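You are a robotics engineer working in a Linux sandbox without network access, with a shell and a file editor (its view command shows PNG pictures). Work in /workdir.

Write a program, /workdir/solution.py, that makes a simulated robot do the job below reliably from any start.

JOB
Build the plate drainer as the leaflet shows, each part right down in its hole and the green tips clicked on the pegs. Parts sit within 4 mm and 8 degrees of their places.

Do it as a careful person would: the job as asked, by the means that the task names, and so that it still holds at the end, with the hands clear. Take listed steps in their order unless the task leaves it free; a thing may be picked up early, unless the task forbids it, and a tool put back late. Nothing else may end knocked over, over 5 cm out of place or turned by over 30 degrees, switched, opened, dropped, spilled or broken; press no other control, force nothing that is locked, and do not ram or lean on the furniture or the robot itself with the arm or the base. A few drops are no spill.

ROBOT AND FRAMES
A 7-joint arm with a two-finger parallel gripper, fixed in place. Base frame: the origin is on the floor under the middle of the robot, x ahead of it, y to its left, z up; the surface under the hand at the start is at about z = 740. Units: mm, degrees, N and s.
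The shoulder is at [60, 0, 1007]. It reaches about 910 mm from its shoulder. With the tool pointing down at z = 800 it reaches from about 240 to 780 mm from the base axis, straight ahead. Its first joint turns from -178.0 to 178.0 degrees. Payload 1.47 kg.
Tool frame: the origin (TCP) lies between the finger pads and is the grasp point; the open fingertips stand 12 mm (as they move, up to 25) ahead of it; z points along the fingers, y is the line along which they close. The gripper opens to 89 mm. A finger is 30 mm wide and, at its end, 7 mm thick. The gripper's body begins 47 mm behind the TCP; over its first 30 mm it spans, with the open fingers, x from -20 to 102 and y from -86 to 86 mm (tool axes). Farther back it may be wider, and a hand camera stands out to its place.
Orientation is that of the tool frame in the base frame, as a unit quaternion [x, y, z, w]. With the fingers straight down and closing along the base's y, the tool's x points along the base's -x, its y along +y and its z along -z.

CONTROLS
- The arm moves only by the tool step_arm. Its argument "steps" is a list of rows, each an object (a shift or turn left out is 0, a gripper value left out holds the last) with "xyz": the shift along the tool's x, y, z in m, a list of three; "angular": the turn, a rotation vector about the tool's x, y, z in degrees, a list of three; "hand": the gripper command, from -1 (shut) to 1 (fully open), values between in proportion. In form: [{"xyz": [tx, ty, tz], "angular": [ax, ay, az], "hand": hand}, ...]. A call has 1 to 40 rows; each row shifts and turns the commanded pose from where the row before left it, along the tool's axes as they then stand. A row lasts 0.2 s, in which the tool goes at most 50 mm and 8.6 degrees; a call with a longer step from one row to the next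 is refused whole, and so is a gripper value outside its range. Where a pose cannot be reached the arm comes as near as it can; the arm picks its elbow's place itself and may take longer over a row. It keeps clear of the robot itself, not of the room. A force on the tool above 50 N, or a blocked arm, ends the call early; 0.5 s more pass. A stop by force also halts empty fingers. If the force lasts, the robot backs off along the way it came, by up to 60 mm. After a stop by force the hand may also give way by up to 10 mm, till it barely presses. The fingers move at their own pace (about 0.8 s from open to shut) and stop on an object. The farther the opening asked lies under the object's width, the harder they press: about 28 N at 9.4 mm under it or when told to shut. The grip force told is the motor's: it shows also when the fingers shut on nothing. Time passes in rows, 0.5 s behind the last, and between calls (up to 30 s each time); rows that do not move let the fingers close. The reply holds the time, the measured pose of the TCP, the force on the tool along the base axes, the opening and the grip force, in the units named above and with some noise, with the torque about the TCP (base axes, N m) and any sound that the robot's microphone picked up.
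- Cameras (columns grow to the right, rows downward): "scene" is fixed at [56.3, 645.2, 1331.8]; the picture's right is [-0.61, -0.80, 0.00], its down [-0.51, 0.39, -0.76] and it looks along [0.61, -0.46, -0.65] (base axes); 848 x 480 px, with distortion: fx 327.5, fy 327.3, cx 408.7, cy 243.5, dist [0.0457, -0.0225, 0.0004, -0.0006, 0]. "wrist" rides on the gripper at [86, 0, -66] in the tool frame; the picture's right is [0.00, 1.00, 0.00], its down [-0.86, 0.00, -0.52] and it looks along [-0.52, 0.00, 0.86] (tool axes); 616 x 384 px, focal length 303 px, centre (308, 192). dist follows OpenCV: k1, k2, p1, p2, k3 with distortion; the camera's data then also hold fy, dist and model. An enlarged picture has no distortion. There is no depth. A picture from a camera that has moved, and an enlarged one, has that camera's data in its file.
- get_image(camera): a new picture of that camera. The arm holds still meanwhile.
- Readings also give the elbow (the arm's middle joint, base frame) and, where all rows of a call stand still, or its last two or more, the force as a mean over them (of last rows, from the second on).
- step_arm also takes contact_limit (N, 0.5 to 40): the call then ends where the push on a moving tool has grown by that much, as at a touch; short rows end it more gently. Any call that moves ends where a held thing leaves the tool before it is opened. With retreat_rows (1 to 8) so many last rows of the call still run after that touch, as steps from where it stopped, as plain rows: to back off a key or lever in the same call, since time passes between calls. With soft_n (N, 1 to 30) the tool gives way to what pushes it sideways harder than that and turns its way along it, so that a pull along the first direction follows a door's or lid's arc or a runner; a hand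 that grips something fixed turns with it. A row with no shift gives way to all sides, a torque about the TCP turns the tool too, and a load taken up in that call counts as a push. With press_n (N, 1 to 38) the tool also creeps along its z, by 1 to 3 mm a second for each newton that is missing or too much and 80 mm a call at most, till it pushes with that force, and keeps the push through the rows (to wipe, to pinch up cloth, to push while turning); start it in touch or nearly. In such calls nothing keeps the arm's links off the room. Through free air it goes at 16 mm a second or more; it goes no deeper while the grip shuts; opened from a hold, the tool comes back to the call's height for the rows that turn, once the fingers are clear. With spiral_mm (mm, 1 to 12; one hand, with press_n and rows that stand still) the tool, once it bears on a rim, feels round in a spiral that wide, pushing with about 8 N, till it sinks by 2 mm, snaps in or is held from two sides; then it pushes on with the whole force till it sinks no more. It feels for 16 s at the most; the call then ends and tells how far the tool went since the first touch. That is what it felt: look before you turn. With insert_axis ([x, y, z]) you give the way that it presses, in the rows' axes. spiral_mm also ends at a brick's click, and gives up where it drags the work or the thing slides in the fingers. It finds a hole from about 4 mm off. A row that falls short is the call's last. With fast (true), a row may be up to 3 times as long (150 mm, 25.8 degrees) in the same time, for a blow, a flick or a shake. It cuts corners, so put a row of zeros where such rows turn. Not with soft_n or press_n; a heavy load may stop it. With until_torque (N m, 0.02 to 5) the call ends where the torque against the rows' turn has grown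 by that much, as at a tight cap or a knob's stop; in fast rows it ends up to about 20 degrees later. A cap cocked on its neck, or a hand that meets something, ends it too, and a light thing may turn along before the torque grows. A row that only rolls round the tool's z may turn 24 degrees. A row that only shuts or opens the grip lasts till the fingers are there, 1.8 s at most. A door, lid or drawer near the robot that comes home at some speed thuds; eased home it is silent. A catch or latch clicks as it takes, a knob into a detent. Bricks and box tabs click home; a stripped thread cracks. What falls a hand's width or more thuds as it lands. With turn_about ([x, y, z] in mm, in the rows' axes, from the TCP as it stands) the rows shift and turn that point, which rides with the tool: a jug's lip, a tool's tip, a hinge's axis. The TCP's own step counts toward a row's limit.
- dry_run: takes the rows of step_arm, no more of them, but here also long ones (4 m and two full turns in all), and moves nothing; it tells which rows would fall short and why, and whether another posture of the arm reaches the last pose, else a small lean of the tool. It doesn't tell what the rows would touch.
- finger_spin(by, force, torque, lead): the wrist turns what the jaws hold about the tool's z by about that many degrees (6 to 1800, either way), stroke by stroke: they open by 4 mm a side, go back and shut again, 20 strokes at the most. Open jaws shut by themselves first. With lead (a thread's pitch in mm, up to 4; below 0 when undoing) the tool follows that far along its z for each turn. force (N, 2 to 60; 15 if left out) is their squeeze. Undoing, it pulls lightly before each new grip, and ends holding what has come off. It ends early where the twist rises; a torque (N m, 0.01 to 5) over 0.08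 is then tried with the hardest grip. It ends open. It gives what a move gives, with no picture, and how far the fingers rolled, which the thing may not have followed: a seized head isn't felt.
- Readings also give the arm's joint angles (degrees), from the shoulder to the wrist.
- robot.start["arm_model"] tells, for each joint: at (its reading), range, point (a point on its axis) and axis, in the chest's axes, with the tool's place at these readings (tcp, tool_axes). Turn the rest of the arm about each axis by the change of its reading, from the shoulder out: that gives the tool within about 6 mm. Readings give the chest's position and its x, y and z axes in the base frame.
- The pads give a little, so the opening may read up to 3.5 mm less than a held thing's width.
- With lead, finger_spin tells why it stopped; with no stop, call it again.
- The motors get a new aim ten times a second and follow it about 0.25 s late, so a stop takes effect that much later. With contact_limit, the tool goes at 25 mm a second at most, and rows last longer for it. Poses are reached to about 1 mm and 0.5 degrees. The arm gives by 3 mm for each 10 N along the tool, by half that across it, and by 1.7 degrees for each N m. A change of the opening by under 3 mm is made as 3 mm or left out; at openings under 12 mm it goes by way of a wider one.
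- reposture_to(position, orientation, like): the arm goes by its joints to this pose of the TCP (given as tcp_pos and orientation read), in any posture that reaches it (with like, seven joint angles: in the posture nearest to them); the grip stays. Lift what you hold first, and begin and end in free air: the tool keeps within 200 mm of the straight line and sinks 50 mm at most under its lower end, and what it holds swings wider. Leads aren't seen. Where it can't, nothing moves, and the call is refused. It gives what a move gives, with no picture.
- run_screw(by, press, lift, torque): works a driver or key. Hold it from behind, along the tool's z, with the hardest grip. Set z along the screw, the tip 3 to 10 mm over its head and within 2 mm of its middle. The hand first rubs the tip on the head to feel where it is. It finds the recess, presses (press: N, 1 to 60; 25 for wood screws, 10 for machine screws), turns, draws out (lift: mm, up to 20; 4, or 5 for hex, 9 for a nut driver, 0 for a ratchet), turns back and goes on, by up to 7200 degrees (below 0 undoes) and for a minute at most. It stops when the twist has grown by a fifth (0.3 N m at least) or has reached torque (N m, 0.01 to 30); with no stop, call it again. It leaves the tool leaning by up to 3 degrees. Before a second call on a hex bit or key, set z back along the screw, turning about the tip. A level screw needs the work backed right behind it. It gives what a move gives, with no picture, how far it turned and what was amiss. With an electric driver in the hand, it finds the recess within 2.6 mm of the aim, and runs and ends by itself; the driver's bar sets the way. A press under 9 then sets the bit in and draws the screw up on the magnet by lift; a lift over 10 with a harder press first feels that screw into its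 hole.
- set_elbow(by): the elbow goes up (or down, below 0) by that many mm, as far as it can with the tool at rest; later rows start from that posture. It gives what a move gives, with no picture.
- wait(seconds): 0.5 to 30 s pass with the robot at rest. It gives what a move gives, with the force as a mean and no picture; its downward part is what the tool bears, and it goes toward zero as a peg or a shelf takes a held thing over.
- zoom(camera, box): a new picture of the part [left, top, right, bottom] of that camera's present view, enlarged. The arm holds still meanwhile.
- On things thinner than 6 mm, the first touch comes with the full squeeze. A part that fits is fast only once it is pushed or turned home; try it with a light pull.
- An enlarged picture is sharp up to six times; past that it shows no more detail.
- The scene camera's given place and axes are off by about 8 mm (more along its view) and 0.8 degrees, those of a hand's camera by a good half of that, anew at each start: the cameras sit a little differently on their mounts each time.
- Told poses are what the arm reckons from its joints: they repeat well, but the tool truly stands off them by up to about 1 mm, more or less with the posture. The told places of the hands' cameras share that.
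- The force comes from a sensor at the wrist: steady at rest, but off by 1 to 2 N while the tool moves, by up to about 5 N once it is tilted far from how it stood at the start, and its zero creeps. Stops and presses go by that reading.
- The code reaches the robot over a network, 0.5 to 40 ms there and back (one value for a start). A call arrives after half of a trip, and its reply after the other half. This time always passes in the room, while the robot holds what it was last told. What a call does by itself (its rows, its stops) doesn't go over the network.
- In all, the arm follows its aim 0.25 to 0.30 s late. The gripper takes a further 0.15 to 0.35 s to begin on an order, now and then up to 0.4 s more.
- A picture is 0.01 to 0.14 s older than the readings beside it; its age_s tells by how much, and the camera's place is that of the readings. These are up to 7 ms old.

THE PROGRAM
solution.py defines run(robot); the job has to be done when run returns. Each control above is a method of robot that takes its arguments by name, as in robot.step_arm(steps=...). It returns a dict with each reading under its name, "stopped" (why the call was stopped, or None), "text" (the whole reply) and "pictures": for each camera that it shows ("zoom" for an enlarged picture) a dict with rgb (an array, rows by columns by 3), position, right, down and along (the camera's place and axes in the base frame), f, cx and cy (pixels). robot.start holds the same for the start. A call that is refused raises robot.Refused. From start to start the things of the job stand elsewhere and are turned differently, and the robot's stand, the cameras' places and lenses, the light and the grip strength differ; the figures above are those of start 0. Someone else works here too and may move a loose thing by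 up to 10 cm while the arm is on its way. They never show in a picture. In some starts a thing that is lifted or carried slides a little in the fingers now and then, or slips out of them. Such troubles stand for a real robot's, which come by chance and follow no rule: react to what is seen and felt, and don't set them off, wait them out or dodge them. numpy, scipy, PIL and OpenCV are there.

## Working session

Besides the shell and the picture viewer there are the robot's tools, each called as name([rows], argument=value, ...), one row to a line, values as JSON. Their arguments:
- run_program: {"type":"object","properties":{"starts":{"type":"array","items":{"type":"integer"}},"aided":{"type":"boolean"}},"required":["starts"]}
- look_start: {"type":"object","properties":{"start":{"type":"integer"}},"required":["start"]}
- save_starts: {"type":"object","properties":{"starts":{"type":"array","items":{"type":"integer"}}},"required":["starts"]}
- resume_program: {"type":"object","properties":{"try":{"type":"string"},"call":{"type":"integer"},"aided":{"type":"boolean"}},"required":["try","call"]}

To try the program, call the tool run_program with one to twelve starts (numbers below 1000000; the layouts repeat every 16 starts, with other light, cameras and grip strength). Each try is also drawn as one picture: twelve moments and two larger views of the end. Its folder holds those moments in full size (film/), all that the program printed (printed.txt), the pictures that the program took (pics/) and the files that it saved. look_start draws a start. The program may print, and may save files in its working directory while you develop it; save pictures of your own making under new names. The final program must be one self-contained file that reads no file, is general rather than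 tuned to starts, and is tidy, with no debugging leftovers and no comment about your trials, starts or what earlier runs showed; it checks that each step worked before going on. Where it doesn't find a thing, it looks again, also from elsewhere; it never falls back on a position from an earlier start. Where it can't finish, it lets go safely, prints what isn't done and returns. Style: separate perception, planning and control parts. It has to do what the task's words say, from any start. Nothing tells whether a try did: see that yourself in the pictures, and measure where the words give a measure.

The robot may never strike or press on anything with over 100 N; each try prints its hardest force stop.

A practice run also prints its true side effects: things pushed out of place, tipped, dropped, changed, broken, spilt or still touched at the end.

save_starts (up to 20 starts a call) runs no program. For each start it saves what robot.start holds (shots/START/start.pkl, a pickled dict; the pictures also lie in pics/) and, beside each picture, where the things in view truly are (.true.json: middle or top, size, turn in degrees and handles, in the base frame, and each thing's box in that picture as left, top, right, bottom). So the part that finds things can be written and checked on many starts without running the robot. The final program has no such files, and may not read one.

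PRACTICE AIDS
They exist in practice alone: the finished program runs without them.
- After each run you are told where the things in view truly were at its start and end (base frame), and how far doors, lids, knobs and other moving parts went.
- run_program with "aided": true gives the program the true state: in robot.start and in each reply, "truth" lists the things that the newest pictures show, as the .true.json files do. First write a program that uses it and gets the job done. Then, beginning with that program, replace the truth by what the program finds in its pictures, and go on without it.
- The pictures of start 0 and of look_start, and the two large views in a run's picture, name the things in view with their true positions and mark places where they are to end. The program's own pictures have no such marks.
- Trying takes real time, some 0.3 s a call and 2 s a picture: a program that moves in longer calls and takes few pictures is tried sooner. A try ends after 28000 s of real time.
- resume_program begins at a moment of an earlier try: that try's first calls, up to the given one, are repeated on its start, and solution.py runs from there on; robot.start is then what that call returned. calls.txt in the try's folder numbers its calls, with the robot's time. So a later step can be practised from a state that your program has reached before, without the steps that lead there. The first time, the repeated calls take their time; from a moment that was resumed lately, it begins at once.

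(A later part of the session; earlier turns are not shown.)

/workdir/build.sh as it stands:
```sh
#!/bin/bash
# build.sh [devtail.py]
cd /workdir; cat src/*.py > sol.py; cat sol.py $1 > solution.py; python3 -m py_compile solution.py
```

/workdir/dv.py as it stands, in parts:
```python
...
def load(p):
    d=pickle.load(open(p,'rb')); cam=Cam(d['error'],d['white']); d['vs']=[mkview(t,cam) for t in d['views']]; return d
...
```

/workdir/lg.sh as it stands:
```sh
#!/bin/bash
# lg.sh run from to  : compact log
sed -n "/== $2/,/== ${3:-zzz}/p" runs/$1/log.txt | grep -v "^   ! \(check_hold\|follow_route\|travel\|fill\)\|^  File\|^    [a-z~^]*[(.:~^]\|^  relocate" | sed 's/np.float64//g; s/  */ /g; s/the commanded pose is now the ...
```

```bash
cd /workdir && grep -h "^DROP\|^  -> \|BOARD\|FAILED\|left the" runs/025_start{3,5,12}/log.txt | cut -c1-120; W=190 ./lg.sh 025_start14 'hoop 4' | head -60
```

```text
DROP hoop 3 [-11. 361. 163.]
  -> tall hoop [  9. 365.  21.] 90 missing 0 ERR [ 2  1 -1] tilt 90/90
DROP hoop 5 [-11. 213. 210.]
  -> low hoop [  3. 170.   3.] 42 missing 0 ERR [1 0 0] tilt 41/41
DROP hoop 6 [-20. 233. 211.]
  -> low hoop [ 48. 323.  -7.] 111 missing 0 ERR [1 1 1] tilt 111/111
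DROP hoop 7 [-37.   1. 212.]
  -> low hoop [-39.  -5.  19.] 0 missing 1 ERR [ 0  0 -1] tilt 0/0
FAILED hoop 7 no low hoop could be found
DROP hoop 1 [-30. 191. 182.]
  -> tall hoop [ -4. 177.  29.] 120 missing 0 ERR [ 1 -2  1] tilt 119/120
DROP hoop 3 [-15. 321. 243.]
  -> tall hoop [-27. 353.  23.] 92 missing 0 ERR [ 0 -3  2] tilt 91/90
DROP hoop 5 [ -9. 202. 132.]
  -> low hoop [ -6. 185.   2.] 77 missing 0 ERR [ 1 -1  2] tilt 76/79
DROP hoop 6 [-14. 389. 210.]
  -> low hoop [ 16. 437. -16.] 115 missing 0 ERR [ 2 -2  1] tilt 115/115
DROP hoop 7 [ -9. 273. 172.]
  -> low hoop [ -9. 291.  24.] 22 missing 0 ERR [ 0 -1  7] tilt 22/23
DROP hoop 3 [-32. 160. 242.]
  -> tall hoop [-123.  338.  -22.] 91 missing 0 ERR [2 1 2] tilt 90/90
DROP hoop 4 [-51. 180. 303.]
  -> tall hoop [-40.  83.  36.] 3 missing 1 ERR [1 1 0] tilt 3/3
FAILED hoop 4 no tall hoop could be found
== hoop 4 t 536.2 # 316
 plan 0.0 lean 11 twist -49 grasp 1 stop None cpu 0.1
 confirm q 0.79 moved [-1.05 -0.13 -0.16] tilt 9.2
 #326 552.1 ['heard: thud', 'stopped in row 6: the held thing left the tool; '] [168.6, 497.7, 1019.9] [0.1, 0.1, 0.0] 0.0
 ! try_travel Lost('the tall hoop was lost')
 hunt tall hoop [-29. 189. 178.]
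 strays 5 [(0.38, 140, 84, -15, 88, ''), (0.34, 149, 127, -22, 86, 'X'), (0.31, 116, 104, 32, 111, '')]
 strays 5 [(0.23, 137, 110, 21, 61, 'X'), (0.23, -336, 328, 17, 118, 'X'), (0.21, 121, 98, 30, 56, 'X')]
 strays 5 [(0.55, 137, 82, -16, 87, ''), (0.32, 163, 82, -15, 106, ''), (0.27, 186, 75, 43, 160, '')]
 inspect 0.65 [140. 85. -14.] [ 0.19 0.98 -0. ] ERR [1 0 1] tilt 90/90
 -> tall hoop [140. 85. -14.] 90 missing 0 ERR [1 0 1] tilt 90/90
 plan 20.5 lean 5 twist 149 grasp 161 stop [-128. 290. -14.] cpu 37.6
 confirm q 0.84 moved [-1.46 -2.79 0. ] tilt 90.2
 SHORT [-247. -211. 139.] [ 4. 25. 13.] [76.0, 43.2, -14.2, 83.5, 8.6, 50.1, -151.0]
 reposture [95.2, -10.5, -27.7] -> [64.4, -9.5, 0.0]
 inhand q 0.79 foot [0.5 0.6 3.33] rot [-0.58 1.82 0.14] w 5.9
 press 2.5 #382 from [[-6.1, 149.6, -8.6], [-86.1, 149.2, -8.5]] to [[-6.6, 150.1, -21.7], [-86.6, 149.7, -21.4]] F [-0.3, -0.6, 1.3] dt 6.2
 inspect 1.03 [-131. 287. -21.] [-0.01 1. 0.03] ERR [ 2 -2 2] tilt 88/90
 plan 7.2 lean 28 twist 36 grasp 65 stop None cpu 11.5
 confirm q 0.92 moved [-7.48 4.93 0. ] tilt 88.0
 inhand q 0.63 foot [23.08 -7.35 40.93] rot [ 19.76 17.16 -11.15] w 5.9
 SHORT [-6. 10. 18.] [ 20. 17. -11.] [55.5, 6.2, -21.8, 139.8, 65.3, 73.2, -144.7]
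 SHORT [-34. -0. 209.] [ 38. 52. -65.] [55.5, 6.2, -21.8, 139.8, 65.3, 73.2, -144.7]
 #403 742.0 ['heard: thud, thud', 'stopped: the held thing left the tool; '] [233.1, 354.0, 1064.0] [-0.1, 0.3, -0.8] 0.0
 reposture [57.6, -16.8, -23.2] -> [60.9, -30.0, -12.1]
 ! try_travel Lost('the tall hoop was lost')
 hunt tall hoop [-38. 67. 241.]
 strays 5 [(0.63, 115, 42, 2, 92, ''), (0.36, 81, 86, 47, 162, ''), (0.35, 110, 56, -3, 84, '')]
 inspect 0.70 [114. 43. 3.] [-0.91 0.42 0.02] ERR [-1 -1 0] tilt 89/90
 -> tall hoop [114. 43. 3.] 89 missing 0 ERR [-1 -1 0] tilt 89/90
 no plan
 hunt tall hoop [114. 43. 3.]
 strays 5 [(0.7, 115, 43, 3, 91, ''), (0.37, 229, 74, 12, 85, ''), (0.34, 244, 74, -7, 103, '')]
 inspect 0.77 [115. 43. 4.] [-0.89 0.45 -0.02] ERR [-1 0 1] tilt 90/90
 -> tall hoop [115. 43. 4.] 91 missing 0 ERR [-1 0 1] tilt 90/90
 plan 17.1 lean 16 twist -41 grasp 156 stop [ 28. -262. -14.] cpu 11.5
 confirm q 0.96 moved [-0.11 -0.5 0. ] tilt 90.9
 SHORT [273. 175. 117.] [ 140. -104. 38.] [66.9, 34.7, -6.5, 98.0, -12.7, 36.7, 52.8]
 reposture [65.6, -9.5, -6.3] -> [57.9, -9.4, 0.8]
 SHORT [ 32. 283. 330.] [-168. 47. -22.] [57.9, -9.4, 0.8, 107.4, 0.0, 82.0, 0.0]
 NOWAY [ 79. -268. 1.]
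FAILED hoop 4 the hand finds no way to its goal
 inhand q 0.94 foot [ 1.83 -1.18 1.45] rot [ 1.98 -0.25 0.46] w 5.5
 #456 888.6 ["stopped in row 1: the force on the tool changed by as much as was asked; the commanded pose now lies on the row's line, as far along as the tool got"] [476.1, 226.2, 775.4] [0.
 press 2.5 #459 from [[80.9, -309.6, -15.9], [4.1, -287.5, -15.3]] to [[81.1, -309.5, -15.9], [4.2, -287.3, -15.3]] F [0.0, 0.4, 2.5] dt 6.3
The plate drainer is built.
```

```bash
cd /workdir && cp -r src tmp/src_026 && python3 mkdev.py && python3 -m py_compile solution.py
```

```text
(no output)
```

run_program(starts=[33,34,36,40,42,43,44,45,47,48])

```text
start 33: the program ran to its end; ended at 635 s after 412 calls; force stops 0; side effects: none; picture: runs/026_start33/film.png
truly, at the start (base frame, mm): tall plate hoop middle [-13.0, 777.0, 804.0], turned -45.0 degrees; tall plate hoop middle [34.0, 730.0, 804.0], turned -45.0 degrees; tall plate hoop middle [57.0, 707.0, 804.0], turned -45.0 degrees; tall plate hoop middle [104.0, 660.0, 804.0], turned -45.0 degrees; low saucer hoop middle [13.0, 751.0, 788.0], turned -45.0 degrees; low saucer hoop middle [83.0, 681.0, 788.0], turned -45.0 degrees; low saucer hoop middle [129.0, 634.0, 788.0], turned -45.0 degrees; glass peg middle [407.0, 293.0, 807.0], turned -45.0 degrees; glass peg middle [446.0, 254.0, 807.0], turned -45.0 degrees; glass peg middle [486.0, 214.0, 807.0], turned -45.0 degrees; glass peg middle [525.0, 175.0, 807.0], turned -45.0 degrees; cutlery pot middle [607.0, 363.0, 797.0], turned 128.0 degrees; pot drain insert middle [547.0, 286.0, 809.0], turned -134.0 degrees; peg tip middle [273.0, 294.0, 761.0], turned 113.0 degrees; peg tip middle [349.0, 175.0, 761.0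], turned -77.0 degrees; peg tip middle [457.0, 200.0, 761.0], turned -60.0 degrees
truly, at the end (base frame, mm): tall plate hoop middle [217.0, 505.0, 812.0], turned -45.0 degrees; tall plate hoop middle [198.0, 523.0, 812.0], turned -45.0 degrees; tall plate hoop middle [179.0, 543.0, 812.0], turned -45.0 degrees; tall plate hoop middle [156.0, 566.0, 812.0], turned -45.0 degrees; low saucer hoop middle [262.0, 459.0, 796.0], turned -45.0 degrees; low saucer hoop middle [241.0, 480.0, 796.0], turned -45.0 degrees; low saucer hoop middle [283.0, 439.0, 796.0], turned 135.0 degrees; glass peg middle [249.0, 625.0, 815.0], turned -14.0 degrees; glass peg middle [306.0, 568.0, 815.0], turned 146.0 degrees; glass peg middle [362.0, 512.0, 815.0], turned -29.0 degrees; glass peg middle [419.0, 455.0, 815.0], turned 153.0 degrees; cutlery pot middle [340.0, 383.0, 805.0], turned 48.0 degrees; pot drain insert middle [340.0, 383.0, 821.0], turned 150.0 degrees; peg tip middle [249.0, 625.0, 872.0], turned -15.0 degrees; peg tip middle [306.0, 568.0, 871.0], turned -81.0 degrees; peg tip middle [363.0, 512.0, 872.0], turned -123.0 degrees
The plate drainer is built.  insert {'relocate': 1, 'press 4 ': 13, 'press 7 ': 4, 'check q': 34, 'snap': 4}
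cpu 45 calls 412

start 34: the program ran to its end; ended at 684 s after 435 calls; force stops 0; side effects: none; picture: runs/026_start34/film.png
truly, at the start (base frame, mm): tall plate hoop middle [-13.0, 777.0, 804.0], turned -45.0 degrees; tall plate hoop middle [34.0, 730.0, 804.0], turned -45.0 degrees; tall plate hoop middle [57.0, 707.0, 804.0], turned -45.0 degrees; tall plate hoop middle [104.0, 660.0, 804.0], turned -45.0 degrees; low saucer hoop middle [13.0, 751.0, 788.0], turned -45.0 degrees; low saucer hoop middle [83.0, 681.0, 788.0], turned -45.0 degrees; low saucer hoop middle [129.0, 634.0, 788.0], turned -45.0 degrees; glass peg middle [407.0, 293.0, 807.0], turned -45.0 degrees; glass peg middle [446.0, 254.0, 807.0], turned -45.0 degrees; glass peg middle [486.0, 214.0, 807.0], turned -45.0 degrees; glass peg middle [525.0, 175.0, 807.0], turned -45.0 degrees; cutlery pot middle [634.0, 343.0, 797.0], turned 55.0 degrees; pot drain insert middle [513.0, 387.0, 809.0], turned 32.0 degrees; peg tip middle [271.0, 258.0, 761.0], turned -117.0 degrees; peg tip middle [404.0, 216.0, 761.0], turned 19.0 degrees; peg tip middle [406.0, 74.0, 749.0], turned -42.0 degrees
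truly, at the end (base frame, mm): tall plate hoop middle [217.0, 505.0, 812.0], turned -45.0 degrees; tall plate hoop middle [199.0, 523.0, 812.0], turned -45.0 degrees; tall plate hoop middle [175.0, 547.0, 812.0], turned -45.0 degrees; tall plate hoop middle [156.0, 565.0, 812.0], turned -45.0 degrees; low saucer hoop middle [262.0, 459.0, 796.0], turned -45.0 degrees; low saucer hoop middle [240.0, 482.0, 796.0], turned -45.0 degrees; low saucer hoop middle [283.0, 438.0, 796.0], turned 135.0 degrees; glass peg middle [250.0, 625.0, 815.0], turned -15.0 degrees; glass peg middle [306.0, 568.0, 815.0], turned -21.0 degrees; glass peg middle [363.0, 511.0, 815.0], turned -21.0 degrees; glass peg middle [419.0, 455.0, 815.0], turned -37.0 degrees; cutlery pot middle [340.0, 383.0, 805.0], turned -88.0 degrees; pot drain insert middle [339.0, 382.0, 821.0], turned 47.0 degrees; peg tip middle [250.0, 625.0, 872.0], turned 109.0 degrees; peg tip middle [306.0, 568.0, 871.0], turned -16.0 degrees; peg tip middle [419.0, 455.0, 872.0], turned -116.0 degrees
The plate drainer is built.  insert {'relocate': 1, 'press 4 ': 13, 'press 7 ': 4, 'check q': 34, 'snap': 4, 'left the': 1}
cpu 47 calls 435

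start 36: the program ran to its end; ended at 729 s after 467 calls; force stops 0; side effects: none; picture: runs/026_start36/film.png
truly, at the start (base frame, mm): tall plate hoop middle [93.0, 671.0, 804.0], turned -45.0 degrees; tall plate hoop middle [140.0, 624.0, 804.0], turned -45.0 degrees; tall plate hoop middle [163.0, 601.0, 804.0], turned -45.0 degrees; tall plate hoop middle [210.0, 554.0, 804.0], turned -45.0 degrees; low saucer hoop middle [119.0, 645.0, 788.0], turned -45.0 degrees; low saucer hoop middle [189.0, 575.0, 788.0], turned -45.0 degrees; low saucer hoop middle [235.0, 528.0, 788.0], turned -45.0 degrees; glass peg middle [513.0, 187.0, 807.0], turned -45.0 degrees; glass peg middle [552.0, 148.0, 807.0], turned -45.0 degrees; glass peg middle [592.0, 108.0, 807.0], turned -45.0 degrees; glass peg middle [631.0, 69.0, 807.0], turned -45.0 degrees; cutlery pot middle [592.0, 261.0, 797.0], turned 106.0 degrees; pot drain insert middle [720.0, 246.0, 809.0], turned -57.0 degrees; peg tip middle [398.0, 101.0, 751.0], turned 157.0 degrees; peg tip middle [499.0, 107.0, 761.0], turned -98.0 degrees; peg tip middle [501.0, -4.0, 749.0], turned -53.0 degrees
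truly, at the end (base frame, mm): tall plate hoop middle [328.0, 394.0, 812.0], turned -45.0 degrees; tall plate hoop middle [305.0, 417.0, 812.0], turned -45.0 degrees; tall plate hoop middle [285.0, 437.0, 812.0], turned -45.0 degrees; tall plate hoop middle [260.0, 462.0, 812.0], turned -45.0 degrees; low saucer hoop middle [388.0, 334.0, 796.0], turned -45.0 degrees; low saucer hoop middle [368.0, 354.0, 796.0], turned -45.0 degrees; low saucer hoop middle [347.0, 375.0, 796.0], turned 135.0 degrees; glass peg middle [356.0, 518.0, 815.0], turned 104.0 degrees; glass peg middle [412.0, 461.0, 815.0], turned 66.0 degrees; glass peg middle [469.0, 405.0, 815.0], turned -88.0 degrees; glass peg middle [525.0, 348.0, 815.0], turned -69.0 degrees; cutlery pot middle [445.0, 276.0, 805.0], turned -10.0 degrees; pot drain insert middle [444.0, 276.0, 821.0], turned 68.0 degrees; peg tip middle [412.0, 461.0, 872.0], turned 150.0 degrees; peg tip middle [469.0, 405.0, 872.0], turned -32.0 degrees; peg tip middle [356.0, 519.0, 872.0], turned -134.0 degrees
The plate drainer is built.  insert {'press 4 ': 13, 'press 7 ': 5, 'check q': 34, 'snap': 4}
cpu 43 calls 467

start 40: the program ran to its end; ended at 630 s after 420 calls; force stops 0; side effects: none; picture: runs/026_start40/film.png
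truly, at the start (base frame, mm): tall plate hoop middle [93.0, 741.0, 804.0], turned -45.0 degrees; tall plate hoop middle [140.0, 695.0, 804.0], turned -45.0 degrees; tall plate hoop middle [163.0, 671.0, 804.0], turned -45.0 degrees; tall plate hoop middle [210.0, 625.0, 804.0], turned -45.0 degrees; low saucer hoop middle [119.0, 716.0, 788.0], turned -45.0 degrees; low saucer hoop middle [189.0, 646.0, 788.0], turned -45.0 degrees; low saucer hoop middle [235.0, 599.0, 788.0], turned -45.0 degrees; glass peg middle [513.0, 258.0, 807.0], turned -45.0 degrees; glass peg middle [552.0, 218.0, 807.0], turned -45.0 degrees; glass peg middle [592.0, 179.0, 807.0], turned -45.0 degrees; glass peg middle [631.0, 139.0, 807.0], turned -45.0 degrees; cutlery pot middle [651.0, 354.0, 797.0], turned 13.0 degrees; pot drain insert middle [736.0, 306.0, 809.0], turned -1.0 degrees; peg tip middle [451.0, 236.0, 761.0], turned -35.0 degrees; peg tip middle [507.0, 190.0, 761.0], turned -63.0 degrees; peg tip middle [523.0, 97.0, 761.0], turned 73.0 degrees
truly, at the end (base frame, mm): tall plate hoop middle [326.0, 467.0, 812.0], turned -45.0 degrees; tall plate hoop middle [305.0, 488.0, 812.0], turned -45.0 degrees; tall plate hoop middle [284.0, 509.0, 812.0], turned -45.0 degrees; tall plate hoop middle [262.0, 531.0, 812.0], turned -45.0 degrees; low saucer hoop middle [390.0, 403.0, 796.0], turned -45.0 degrees; low saucer hoop middle [367.0, 426.0, 796.0], turned -45.0 degrees; low saucer hoop middle [345.0, 446.0, 796.0], turned 135.0 degrees; glass peg middle [355.0, 589.0, 815.0], turned -144.0 degrees; glass peg middle [412.0, 532.0, 815.0], turned 48.0 degrees; glass peg middle [469.0, 476.0, 815.0], turned 176.0 degrees; glass peg middle [526.0, 419.0, 815.0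], turned 50.0 degrees; cutlery pot middle [445.0, 347.0, 805.0], turned 42.0 degrees; pot drain insert middle [444.0, 347.0, 821.0], turned 15.0 degrees; peg tip middle [355.0, 589.0, 872.0], turned 25.0 degrees; peg tip middle [412.0, 532.0, 872.0], turned 66.0 degrees; peg tip middle [469.0, 476.0, 871.0], turned 131.0 degrees
The plate drainer is built.  insert {'relocate': 1, 'press 4 ': 13, 'press 7 ': 4, 'check q': 34, 'snap': 4}
cpu 37 calls 420

start 42: the program ran to its end; ended at 660 s after 412 calls; force stops 0; side effects: none; picture: runs/026_start42/film.png
truly, at the start (base frame, mm): tall plate hoop middle [93.0, 741.0, 804.0], turned -45.0 degrees; tall plate hoop middle [140.0, 695.0, 804.0], turned -45.0 degrees; tall plate hoop middle [163.0, 671.0, 804.0], turned -45.0 degrees; tall plate hoop middle [210.0, 625.0, 804.0], turned -45.0 degrees; low saucer hoop middle [119.0, 716.0, 788.0], turned -45.0 degrees; low saucer hoop middle [189.0, 646.0, 788.0], turned -45.0 degrees; low saucer hoop middle [235.0, 599.0, 788.0], turned -45.0 degrees; glass peg middle [513.0, 258.0, 807.0], turned -45.0 degrees; glass peg middle [552.0, 218.0, 807.0], turned -45.0 degrees; glass peg middle [592.0, 179.0, 807.0], turned -45.0 degrees; glass peg middle [631.0, 139.0, 807.0], turned -45.0 degrees; cutlery pot middle [615.0, 325.0, 797.0], turned -45.0 degrees; pot drain insert middle [765.0, 445.0, 756.0], turned -46.0 degrees; peg tip middle [417.0, 197.0, 761.0], turned 140.0 degrees; peg tip middle [474.0, 116.0, 761.0], turned 119.0 degrees; peg tip middle [520.0, 87.0, 761.0], turned -166.0 degrees
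truly, at the end (base frame, mm): tall plate hoop middle [323.0, 470.0, 812.0], turned -45.0 degrees; tall plate hoop middle [305.0, 488.0, 812.0], turned -45.0 degrees; tall plate hoop middle [284.0, 509.0, 812.0], turned -45.0 degrees; tall plate hoop middle [262.0, 531.0, 812.0], turned -45.0 degrees; low saucer hoop middle [387.0, 404.0, 796.0], turned -45.0 degrees; low saucer hoop middle [367.0, 426.0, 796.0], turned -45.0 degrees; low saucer hoop middle [347.0, 446.0, 796.0], turned 135.0 degrees; glass peg middle [355.0, 589.0, 815.0], turned -68.0 degrees; glass peg middle [412.0, 532.0, 815.0], turned -113.0 degrees; glass peg middle [469.0, 476.0, 815.0], turned 50.0 degrees; glass peg middle [526.0, 419.0, 815.0], turned -176.0 degrees; cutlery pot middle [446.0, 346.0, 805.0], turned 41.0 degrees; pot drain insert middle [447.0, 346.0, 821.0], turned 13.0 degrees; peg tip middle [356.0, 589.0, 872.0], turned -81.0 degrees; peg tip middle [412.0, 532.0, 872.0], turned -105.0 degrees; peg tip middle [469.0, 476.0, 872.0], turned -80.0 degrees
The plate drainer is built.  insert {'press 4 ': 13, 'press 7 ': 4, 'check q': 34, 'snap': 4}
cpu 50 calls 412

start 43: the program ran to its end; ended at 744 s after 502 calls; force stops 0; side effects: none; picture: runs/026_start43/film.png
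truly, at the start (base frame, mm): tall plate hoop middle [164.0, 671.0, 804.0], turned -45.0 degrees; tall plate hoop middle [210.0, 624.0, 804.0], turned -45.0 degrees; tall plate hoop middle [234.0, 601.0, 804.0], turned -45.0 degrees; tall plate hoop middle [280.0, 554.0, 804.0], turned -45.0 degrees; low saucer hoop middle [190.0, 645.0, 788.0], turned -45.0 degrees; low saucer hoop middle [260.0, 575.0, 788.0], turned -45.0 degrees; low saucer hoop middle [306.0, 528.0, 788.0], turned -45.0 degrees; glass peg middle [583.0, 187.0, 807.0], turned -45.0 degrees; glass peg middle [623.0, 148.0, 807.0], turned -45.0 degrees; glass peg middle [663.0, 108.0, 807.0], turned -45.0 degrees; glass peg middle [702.0, 69.0, 807.0], turned -45.0 degrees; cutlery pot middle [634.0, 252.0, 797.0], turned -133.0 degrees; pot drain insert middle [730.0, 158.0, 809.0], turned 161.0 degrees; peg tip middle [427.0, 123.0, 749.0], turned -47.0 degrees; peg tip middle [547.0, 49.0, 761.0], turned 67.0 degrees; peg tip middle [622.0, 29.0, 761.0], turned 133.0 degrees
truly, at the end (base frame, mm): tall plate hoop middle [396.0, 396.0, 812.0], turned -45.0 degrees; tall plate hoop middle [374.0, 419.0, 812.0], turned -45.0 degrees; tall plate hoop middle [355.0, 437.0, 812.0], turned -45.0 degrees; tall plate hoop middle [330.0, 462.0, 812.0], turned -45.0 degrees; low saucer hoop middle [459.0, 332.0, 796.0], turned -45.0 degrees; low saucer hoop middle [438.0, 353.0, 796.0], turned -45.0 degrees; low saucer hoop middle [417.0, 375.0, 796.0], turned 135.0 degrees; glass peg middle [427.0, 518.0, 815.0], turned 98.0 degrees; glass peg middle [483.0, 462.0, 815.0], turned -15.0 degrees; glass peg middle [540.0, 405.0, 815.0], turned -5.0 degrees; glass peg middle [596.0, 348.0, 815.0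], turned -27.0 degrees; cutlery pot middle [516.0, 276.0, 805.0], turned -138.0 degrees; pot drain insert middle [516.0, 274.0, 821.0], turned 176.0 degrees; peg tip middle [596.0, 348.0, 872.0], turned 119.0 degrees; peg tip middle [427.0, 518.0, 872.0], turned -78.0 degrees; peg tip middle [483.0, 462.0, 872.0], turned -149.0 degrees
The plate drainer is built.  insert {'press 4 ': 13, 'press 7 ': 13, 'check q': 36, 'snap': 4}
cpu 53 calls 502

start 44: the program ran to its end; ended at 588 s after 392 calls; force stops 0; side effects: none; picture: runs/026_start44/film.png
truly, at the start (base frame, mm): tall plate hoop middle [490.0, 559.0, 804.0], turned -90.0 degrees; tall plate hoop middle [490.0, 493.0, 804.0], turned -90.0 degrees; tall plate hoop middle [490.0, 460.0, 804.0], turned -90.0 degrees; tall plate hoop middle [490.0, 394.0, 804.0], turned -90.0 degrees; low saucer hoop middle [490.0, 522.0, 788.0], turned -90.0 degrees; low saucer hoop middle [490.0, 423.0, 788.0], turned -90.0 degrees; low saucer hoop middle [490.0, 357.0, 788.0], turned -90.0 degrees; glass peg middle [445.0, -80.0, 807.0], turned -90.0 degrees; glass peg middle [445.0, -136.0, 807.0], turned -90.0 degrees; glass peg middle [445.0, -192.0, 807.0], turned -90.0 degrees; glass peg middle [445.0, -248.0, 807.0], turned -90.0 degrees; cutlery pot middle [574.0, -86.0, 797.0], turned -73.0 degrees; pot drain insert middle [528.0, -221.0, 809.0], turned -179.0 degrees; peg tip middle [392.0, -118.0, 761.0], turned 94.0 degrees; peg tip middle [408.0, -163.0, 761.0], turned 163.0 degrees; peg tip middle [352.0, -198.0, 761.0], turned -153.0 degrees
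truly, at the end (base frame, mm): tall plate hoop middle [461.0, 200.0, 812.0], turned -90.0 degrees; tall plate hoop middle [460.0, 230.0, 812.0], turned -90.0 degrees; tall plate hoop middle [460.0, 260.0, 812.0], turned -90.0 degrees; tall plate hoop middle [460.0, 290.0, 812.0], turned -90.0 degrees; low saucer hoop middle [461.0, 110.0, 796.0], turned -90.0 degrees; low saucer hoop middle [460.0, 140.0, 796.0], turned -90.0 degrees; low saucer hoop middle [460.0, 170.0, 796.0], turned 90.0 degrees; glass peg middle [568.0, 265.0, 815.0], turned -55.0 degrees; glass peg middle [568.0, 185.0, 815.0], turned -41.0 degrees; glass peg middle [568.0, 105.0, 815.0], turned -60.0 degrees; glass peg middle [568.0, 25.0, 815.0], turned -45.0 degrees; cutlery pot middle [461.0, 30.0, 805.0], turned -37.0 degrees; pot drain insert middle [461.0, 30.0, 821.0], turned -150.0 degrees; peg tip middle [568.0, 265.0, 872.0], turned -45.0 degrees; peg tip middle [568.0, 185.0, 872.0], turned -75.0 degrees; peg tip middle [568.0, 105.0, 872.0], turned 27.0 degrees
The plate drainer is built.  insert {'press 4 ': 13, 'press 7 ': 4, 'check q': 34, 'snap': 4}
cpu 33 calls 392

start 45: the program ran to its end; ended at 763 s after 488 calls; force stops 0; side effects: none; picture: runs/026_start45/film.png
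truly, at the start (base frame, mm): tall plate hoop middle [490.0, 559.0, 804.0], turned -90.0 degrees; tall plate hoop middle [490.0, 493.0, 804.0], turned -90.0 degrees; tall plate hoop middle [490.0, 460.0, 804.0], turned -90.0 degrees; tall plate hoop middle [490.0, 394.0, 804.0], turned -90.0 degrees; low saucer hoop middle [490.0, 522.0, 788.0], turned -90.0 degrees; low saucer hoop middle [490.0, 423.0, 788.0], turned -90.0 degrees; low saucer hoop middle [490.0, 357.0, 788.0], turned -90.0 degrees; glass peg middle [445.0, -80.0, 807.0], turned -90.0 degrees; glass peg middle [445.0, -136.0, 807.0], turned -90.0 degrees; glass peg middle [445.0, -192.0, 807.0], turned -90.0 degrees; glass peg middle [445.0, -248.0, 807.0], turned -90.0 degrees; cutlery pot middle [636.0, -194.0, 797.0], turned -93.0 degrees; pot drain insert middle [596.0, -72.0, 809.0], turned 63.0 degrees; peg tip middle [294.0, -21.0, 749.0], turned -87.0 degrees; peg tip middle [305.0, -122.0, 751.0], turned -166.0 degrees; peg tip middle [332.0, -215.0, 761.0], turned 89.0 degrees
truly, at the end (base frame, mm): tall plate hoop middle [460.0, 200.0, 812.0], turned -90.0 degrees; tall plate hoop middle [460.0, 234.0, 812.0], turned -90.0 degrees; tall plate hoop middle [461.0, 264.0, 812.0], turned -90.0 degrees; tall plate hoop middle [460.0, 294.0, 812.0], turned -90.0 degrees; low saucer hoop middle [461.0, 109.0, 796.0], turned -90.0 degrees; low saucer hoop middle [460.0, 140.0, 796.0], turned -90.0 degrees; low saucer hoop middle [460.0, 170.0, 796.0], turned 90.0 degrees; glass peg middle [568.0, 266.0, 815.0], turned -48.0 degrees; glass peg middle [568.0, 186.0, 815.0], turned -62.0 degrees; glass peg middle [568.0, 106.0, 815.0], turned -49.0 degrees; glass peg middle [568.0,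 25.0, 815.0], turned -54.0 degrees; cutlery pot middle [461.0, 31.0, 805.0], turned -59.0 degrees; pot drain insert middle [460.0, 31.0, 821.0], turned -104.0 degrees; peg tip middle [568.0, 25.0, 872.0], turned 176.0 degrees; peg tip middle [568.0, 266.0, 872.0], turned -75.0 degrees; peg tip middle [568.0, 186.0, 872.0], turned 88.0 degrees
The plate drainer is built.  insert {'press 4 ': 13, 'press 7 ': 9, 'check q': 34, 'snap': 4}
cpu 62 calls 488

start 47: the program ran to its end; ended at 653 s after 415 calls; force stops 0; side effects: none; picture: runs/026_start47/film.png
truly, at the start (base frame, mm): tall plate hoop middle [58.0, 635.0, 804.0], turned -45.0 degrees; tall plate hoop middle [104.0, 589.0, 804.0], turned -45.0 degrees; tall plate hoop middle [128.0, 565.0, 804.0], turned -45.0 degrees; tall plate hoop middle [174.0, 519.0, 804.0], turned -45.0 degrees; low saucer hoop middle [83.0, 610.0, 788.0], turned -45.0 degrees; low saucer hoop middle [153.0, 540.0, 788.0], turned -45.0 degrees; low saucer hoop middle [200.0, 493.0, 788.0], turned -45.0 degrees; glass peg middle [477.0, 152.0, 807.0], turned -45.0 degrees; glass peg middle [517.0, 112.0, 807.0], turned -45.0 degrees; glass peg middle [557.0, 73.0, 807.0], turned -45.0 degrees; glass peg middle [596.0, 33.0, 807.0], turned -45.0 degrees; cutlery pot middle [580.0, 249.0, 797.0], turned 118.0 degrees; pot drain insert middle [712.0, 190.0, 809.0], turned 99.0 degrees; peg tip middle [339.0, 114.0, 761.0], turned 149.0 degrees; peg tip middle [424.0, 64.0, 761.0], turned 30.0 degrees; peg tip middle [479.0, 27.0, 761.0], turned -121.0 degrees
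truly, at the end (base frame, mm): tall plate hoop middle [288.0, 363.0, 812.0], turned -45.0 degrees; tall plate hoop middle [267.0, 385.0, 812.0], turned -45.0 degrees; tall plate hoop middle [245.0, 406.0, 812.0], turned -45.0 degrees; tall plate hoop middle [227.0, 424.0, 812.0], turned -45.0 degrees; low saucer hoop middle [354.0, 298.0, 796.0], turned -45.0 degrees; low saucer hoop middle [332.0, 320.0, 796.0], turned -45.0 degrees; low saucer hoop middle [311.0, 340.0, 796.0], turned 135.0 degrees; glass peg middle [320.0, 483.0, 815.0], turned 173.0 degrees; glass peg middle [377.0, 426.0, 815.0], turned 25.0 degrees; glass peg middle [434.0, 370.0, 815.0], turned 171.0 degrees; glass peg middle [491.0, 313.0, 815.0], turned 162.0 degrees; cutlery pot middle [411.0, 239.0, 805.0], turned 143.0 degrees; pot drain insert middle [411.0, 238.0, 821.0], turned 126.0 degrees; peg tip middle [320.0, 483.0, 872.0], turned 166.0 degrees; peg tip middle [377.0, 426.0, 872.0], turned -129.0 degrees; peg tip middle [434.0, 370.0, 872.0], turned 26.0 degrees
The plate drainer is built.  insert {'press 4 ': 13, 'press 7 ': 4, 'check q': 34, 'snap': 4}
cpu 35 calls 415

start 48: the program ran to its end; ended at 768 s after 480 calls; force stops 0; side effects: none; picture: runs/026_start48/film.png
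truly, at the start (base frame, mm): tall plate hoop middle [490.0, 558.0, 804.0], turned -90.0 degrees; tall plate hoop middle [490.0, 492.0, 804.0], turned -90.0 degrees; tall plate hoop middle [490.0, 459.0, 804.0], turned -90.0 degrees; tall plate hoop middle [490.0, 393.0, 804.0], turned -90.0 degrees; low saucer hoop middle [490.0, 522.0, 788.0], turned -90.0 degrees; low saucer hoop middle [490.0, 423.0, 788.0], turned -90.0 degrees; low saucer hoop middle [490.0, 357.0, 788.0], turned -90.0 degrees; glass peg middle [445.0, -80.0, 807.0], turned -90.0 degrees; glass peg middle [445.0, -136.0, 807.0], turned -90.0 degrees; glass peg middle [445.0, -192.0, 807.0], turned -90.0 degrees; glass peg middle [445.0, -248.0, 807.0], turned -90.0 degrees; cutlery pot middle [726.0, -227.0, 768.0], turned 90.0 degrees; pot drain insert middle [565.0, -230.0, 809.0], turned 33.0 degrees; peg tip middle [302.0, -67.0, 751.0], turned -9.0 degrees; peg tip middle [304.0, -163.0, 751.0], turned 109.0 degrees; peg tip middle [368.0, -226.0, 761.0], turned 91.0 degrees
truly, at the end (base frame, mm): tall plate hoop middle [460.0, 204.0, 812.0], turned -90.0 degrees; tall plate hoop middle [460.0, 234.0, 812.0], turned -90.0 degrees; tall plate hoop middle [461.0, 260.0, 812.0], turned -90.0 degrees; tall plate hoop middle [460.0, 290.0, 812.0], turned -90.0 degrees; low saucer hoop middle [460.0, 109.0, 796.0], turned -90.0 degrees; low saucer hoop middle [459.0, 142.0, 796.0], turned -90.0 degrees; low saucer hoop middle [461.0, 170.0, 796.0], turned 90.0 degrees; glass peg middle [568.0, 265.0, 815.0], turned -43.0 degrees; glass peg middle [568.0, 186.0, 815.0], turned -49.0 degrees; glass peg middle [568.0, 104.0, 815.0], turned -44.0 degrees; glass peg middle [568.0, 25.0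, 815.0], turned -30.0 degrees; cutlery pot middle [460.0, 29.0, 805.0], turned 32.0 degrees; pot drain insert middle [460.0, 30.0, 821.0], turned -179.0 degrees; peg tip middle [568.0, 265.0, 872.0], turned 87.0 degrees; peg tip middle [568.0, 186.0, 872.0], turned 121.0 degrees; peg tip middle [568.0, 105.0, 872.0], turned -47.0 degrees
The plate drainer is built.  insert {'relocate': 1, 'press 4 ': 13, 'press 7 ': 5, 'check q': 34, 'snap': 4, 'left the': 1}
cpu 73 calls 480
```

```bash
cd /workdir && ls runs/026_start45 | grep -v "^o0\|^o1\|state_" ; for s in 44 45 48 36 43; do echo -n "$s: "; W=200 ./lg.sh 026_start$s 'hoop 1' 'hoop 5' | grep "check q" | awk 'NR%2==1' | sed 's/ check q//; s/off//; s/tilt//' | tr '\n' '|'; echo; done; W=170 ./lg.sh 026_start45 'hoop 2' 'hoop 3'; python3 - <<'E'
import json,glob
t=json.load(open(glob.glob('/workdir/shots/0/pics/*scene.true.json')[0])); t=t.get('things',t) if isinstance(t,dict) else t
print([x for x in t if 'tall' in x['name']][0])
E
```

```text
calls.txt
film
film.png
log.txt
pics
printed.txt
solution.py
trace.pkl
44:  0.84  [-0.13 0.07 -0. ]  0.3| 0.83  [-0.33 -0.13 -0. ]  0.2| 0.82  [-0.55 0.37 -0.01]  0.3| 0.86  [0.26 0.21 0. ]  0.2|
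45:  0.82  [ 0.34 3.18 -0.09]  3.7| 0.89  [ 0.29 2.09 -0.06]  2.3| 0.87  [ 0.33 2.51 -0.08]  2.9| 0.84  [ 0.11 -0.17 -0.01]  0.2|
48:  0.81  [-0.09 -1.36 -0.03]  1.3| 0.87  [ 0.32 0.17 -0.02]  0.1| 0.85  [-0.24 2.77 -0.09]  3.3| 0.83  [-0.56 3.24 -0.12]  3.8|
36:  0.89  [-0.03 1.8 -0.05]  2.1| 0.91  [ 0.26 -1.53 -0.03]  2.0| 0.85  [ 0.46 -0.05 -0.01]  0.1| 0.90  [ 0.14 -3.11 -0.1 ]  3.6|
43:  0.81  [-0.42 2.72 -0.11]  3.6| 0.87  [-0.8 -1.29 -0. ]  1.6| 0.88  [ 0.25 2.32 -0. ]  1.9| 0.86  [-0.33 0.91 0.01]  0.7|
== hoop 2 t 476.6 # 300
 plan 0.1 lean 16 twist -47 grasp 1 stop None cpu 0.2
 confirm q 0.86 moved [-1.82 5.25 -0.29] tilt 9.1
 inhand q 0.86 foot [ 0.29 0.45 -0.39] rot [-0.83 -0.12 -0.11] w 5.6
 mouth q 0.83 [-0.04 -0.47 -0.21] tilt 0.0
 press 4 #315 from [[0.9, -0.3, 2.4], [0.9, -0.0, 2.7]] to [[0.2, 0.3, -8.0], [0.2, -0.0, -8.1]] F [-0.7, -0.4, -0.6] dt 2.1
 press 8 #316 from [[0.2, 0.3, -8.0], [0.2, -0.0, -8.1]] to [[0.6, 1.2, -19.2], [0.6, 1.1, -19.3]] F [-2.8, -0.4, 7.3] dt 2.6
 check q 0.89 off [ 0.29 2.09 -0.06] tilt 2.3
 check q 0.88 off [ 0.15 2.22 -0.66] tilt 2.3
== hoop 3 t 507.7 # 323
{'name': 'tall plate hoop', 'centre': [490.0, 558.0, 804.0], 'size': [6.0, 88.0, 109.0], 'yaw': -90.0, 'tilt': 4, 'foot_top_z': [750.0, 859.0], 'box': [295, 292, 326, 346]}
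```

```bash
cd /workdir && cat > t52.py <<'E'
import re,glob,sys,pickle,numpy as np
from sol import *
np.set_printoptions(precision=2,suppress=True,linewidth=150)
rows=[]
for f in sorted(glob.glob(f'runs/{sys.argv[1]}_*/log.txt')):
    t=open(f).read(); tr=pickle.load(open(f[:-7]+'trace.pkl','rb')); tr={x[0]:x for x in tr}
    for b in t.split('\n== ')[1:]:
        if not re.match('hoop [1-4]',b): continue
        P=re.findall(r'press (\d+) #(\d+) from (\[\[.*?\]\]) to (\[\[.*?\]\]) F (\[.*?\])',b); C=re.findall(r'check q \S+ off \[(.*?)\] tilt (\S+)',b); pl=re.findall(r'grasp (\d+)',b)
        if not P or not C: continue
        n=int(P[-1][1]); to=np.mean(eval(P[-1][3]),0); fr=np.mean(eval(P[0][2]),0); off=np.array(C[0][0].split(),float)
        S=pickle.load(open(f[:-7]+'state_hoop1.pkl','rb')); R=S['board'][:3,:3]
        p=lambda k:R.T@np.array(tr[k][3]['tcp_pos']); F=lambda k:R.T@np.array(tr[k][3]['wrist_force'])
        q=Rotation.from_quat(tr[n][3]['orientation']).as_matrix(); az=R.T@q[:,2]
        rows.append((off[1],fr[1],to[1],to[1]+(p(n+1)-p(n))[1],to[1]+(p(n+2)-p(n))[1],F(n+1)[1]-F(n+2)[1],F(n+1)[2]-F(n+2)[2],az[1],int(pl[-1])))
rows=np.array(sorted(rows)); print('off from to eased open Fy Fz az grasp'); print(rows); print(np.corrcoef(rows.T)[0])
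E
python3 t52.py 026
```

```text
off from to eased open Fy Fz az grasp
[[-3.11  0.6   0.65  0.51  0.44 -0.07 -0.2   0.34  1.  ]
 [-1.58  0.1   1.45  0.74  0.81 -0.21 -2.2   0.36  1.  ]
 [-1.53  0.35  1.    0.36  0.51 -0.    2.5   0.33  1.  ]
 [-1.36  0.05  0.9   0.1   0.3   0.1   1.3   0.35  1.  ]
 [-1.29 -0.2   0.6   0.39  0.39  0.21  0.8   0.35  1.  ]
 [-0.62  0.2   1.65  0.38  0.31  0.21  0.4   0.34  1.  ]
 [-0.43 -0.1   1.3  -0.47 -0.33  0.28 -0.5  -0.35  0.  ]
 [-0.26 -0.55  1.    0.58  0.58 -0.28 -0.1   0.54  3.  ]
 [-0.21  0.1   1.95  0.54  0.32  0.14  2.    0.33  1.  ]
 [-0.21  0.55  2.05  0.63  0.63  0.14  0.2   0.35  1.  ]
 [-0.19 -0.45  1.1  -0.03  0.04  0.07 -0.9   0.34  1.  ]
 [-0.17 -0.8  -0.15 -0.65 -0.75  0.2  -0.3   0.32  1.  ]
 [-0.15 -0.65  0.1  -0.11 -0.04  0.14  0.    0.35  1.  ]
 [-0.13 -0.35  1.7   0.5   0.5  -0.    0.3   0.37  1.  ]
 [-0.06 -0.45  0.55 -0.65 -0.58  0.07 -1.    0.34  1.  ]
 [-0.05 -0.6   0.6   0.67  0.6   0.14 -2.4   0.34  1.  ]
 [ 0.02 -0.45  1.65  0.23  0.3   0.21  0.    0.54  3.  ]
 [ 0.06 -0.25  0.25  0.11  0.11 -0.07 -0.    0.54  3.  ]
 [ 0.07 -0.8   0.2  -1.14 -1.14  0.21 -0.2   0.35  1.  ]
 [ 0.07 -0.25  1.25  0.15  0.15  0.1   0.2   0.35  1.  ]
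 [ 0.17 -0.2   1.05  0.15  0.15 -0.1   0.2   0.34  1.  ]
 [ 0.18 -0.4   0.8   0.02 -0.19  0.    2.2   0.35  1.  ]
 [ 0.21 -0.05  1.6   0.1   0.3   0.4   2.5   0.36  1.  ]
 [ 0.37 -1.2   0.6   0.1   0.1   0.    0.1   0.35  1.  ]
 [ 0.91 -0.6   0.25  0.11  0.04 -0.35  2.8   0.36  1.  ]
 [ 1.8   0.75  1.    0.43  0.5   0.14 -0.7  -0.35  0.  ]
 [ 2.09 -0.15  1.15  0.35  0.35 -0.2   0.    0.36  1.  ]
 [ 2.32  0.3   0.6   0.03  0.03 -0.21  2.7   0.36  1.  ]
 [ 2.38  0.7   0.95  1.02  0.95  0.21  0.3   0.34  1.  ]
 [ 2.4   1.2   1.9   1.12  1.12 -0.14 -0.    0.35  1.  ]
 [ 2.51 -0.35  0.75  0.65  0.65 -0.1  -0.4   0.37  1.  ]
 [ 2.72 -0.25  0.75 -0.1  -0.24  0.07  2.2  -0.33  0.  ]
 [ 2.77  0.1   1.25  0.25  0.25  0.1   0.1   0.37  1.  ]
 [ 2.96 -0.4   0.95  0.38  0.38 -0.   -0.2   0.53  3.  ]
 [ 3.1  -0.2   0.5   0.01  0.01  0.    2.2   0.54  3.  ]
 [ 3.16 -0.45  0.3  -0.2  -0.12 -0.    1.4   0.35  1.  ]
 [ 3.18 -0.1   0.4   0.1   0.1  -0.1  -0.2   0.37  1.  ]
 [ 3.24 -0.3   0.85 -0.25 -0.25 -0.   -0.1   0.35  1.  ]
 [ 3.43  0.4   1.4   0.55  0.55  0.14  0.2   0.54  3.  ]
 [ 3.57 -0.45  1.9   1.12  1.19  0.07  0.1   0.35  1.  ]]
[ 1.    0.05 -0.01  0.11  0.09 -0.14  0.13 -0.    0.14]
```

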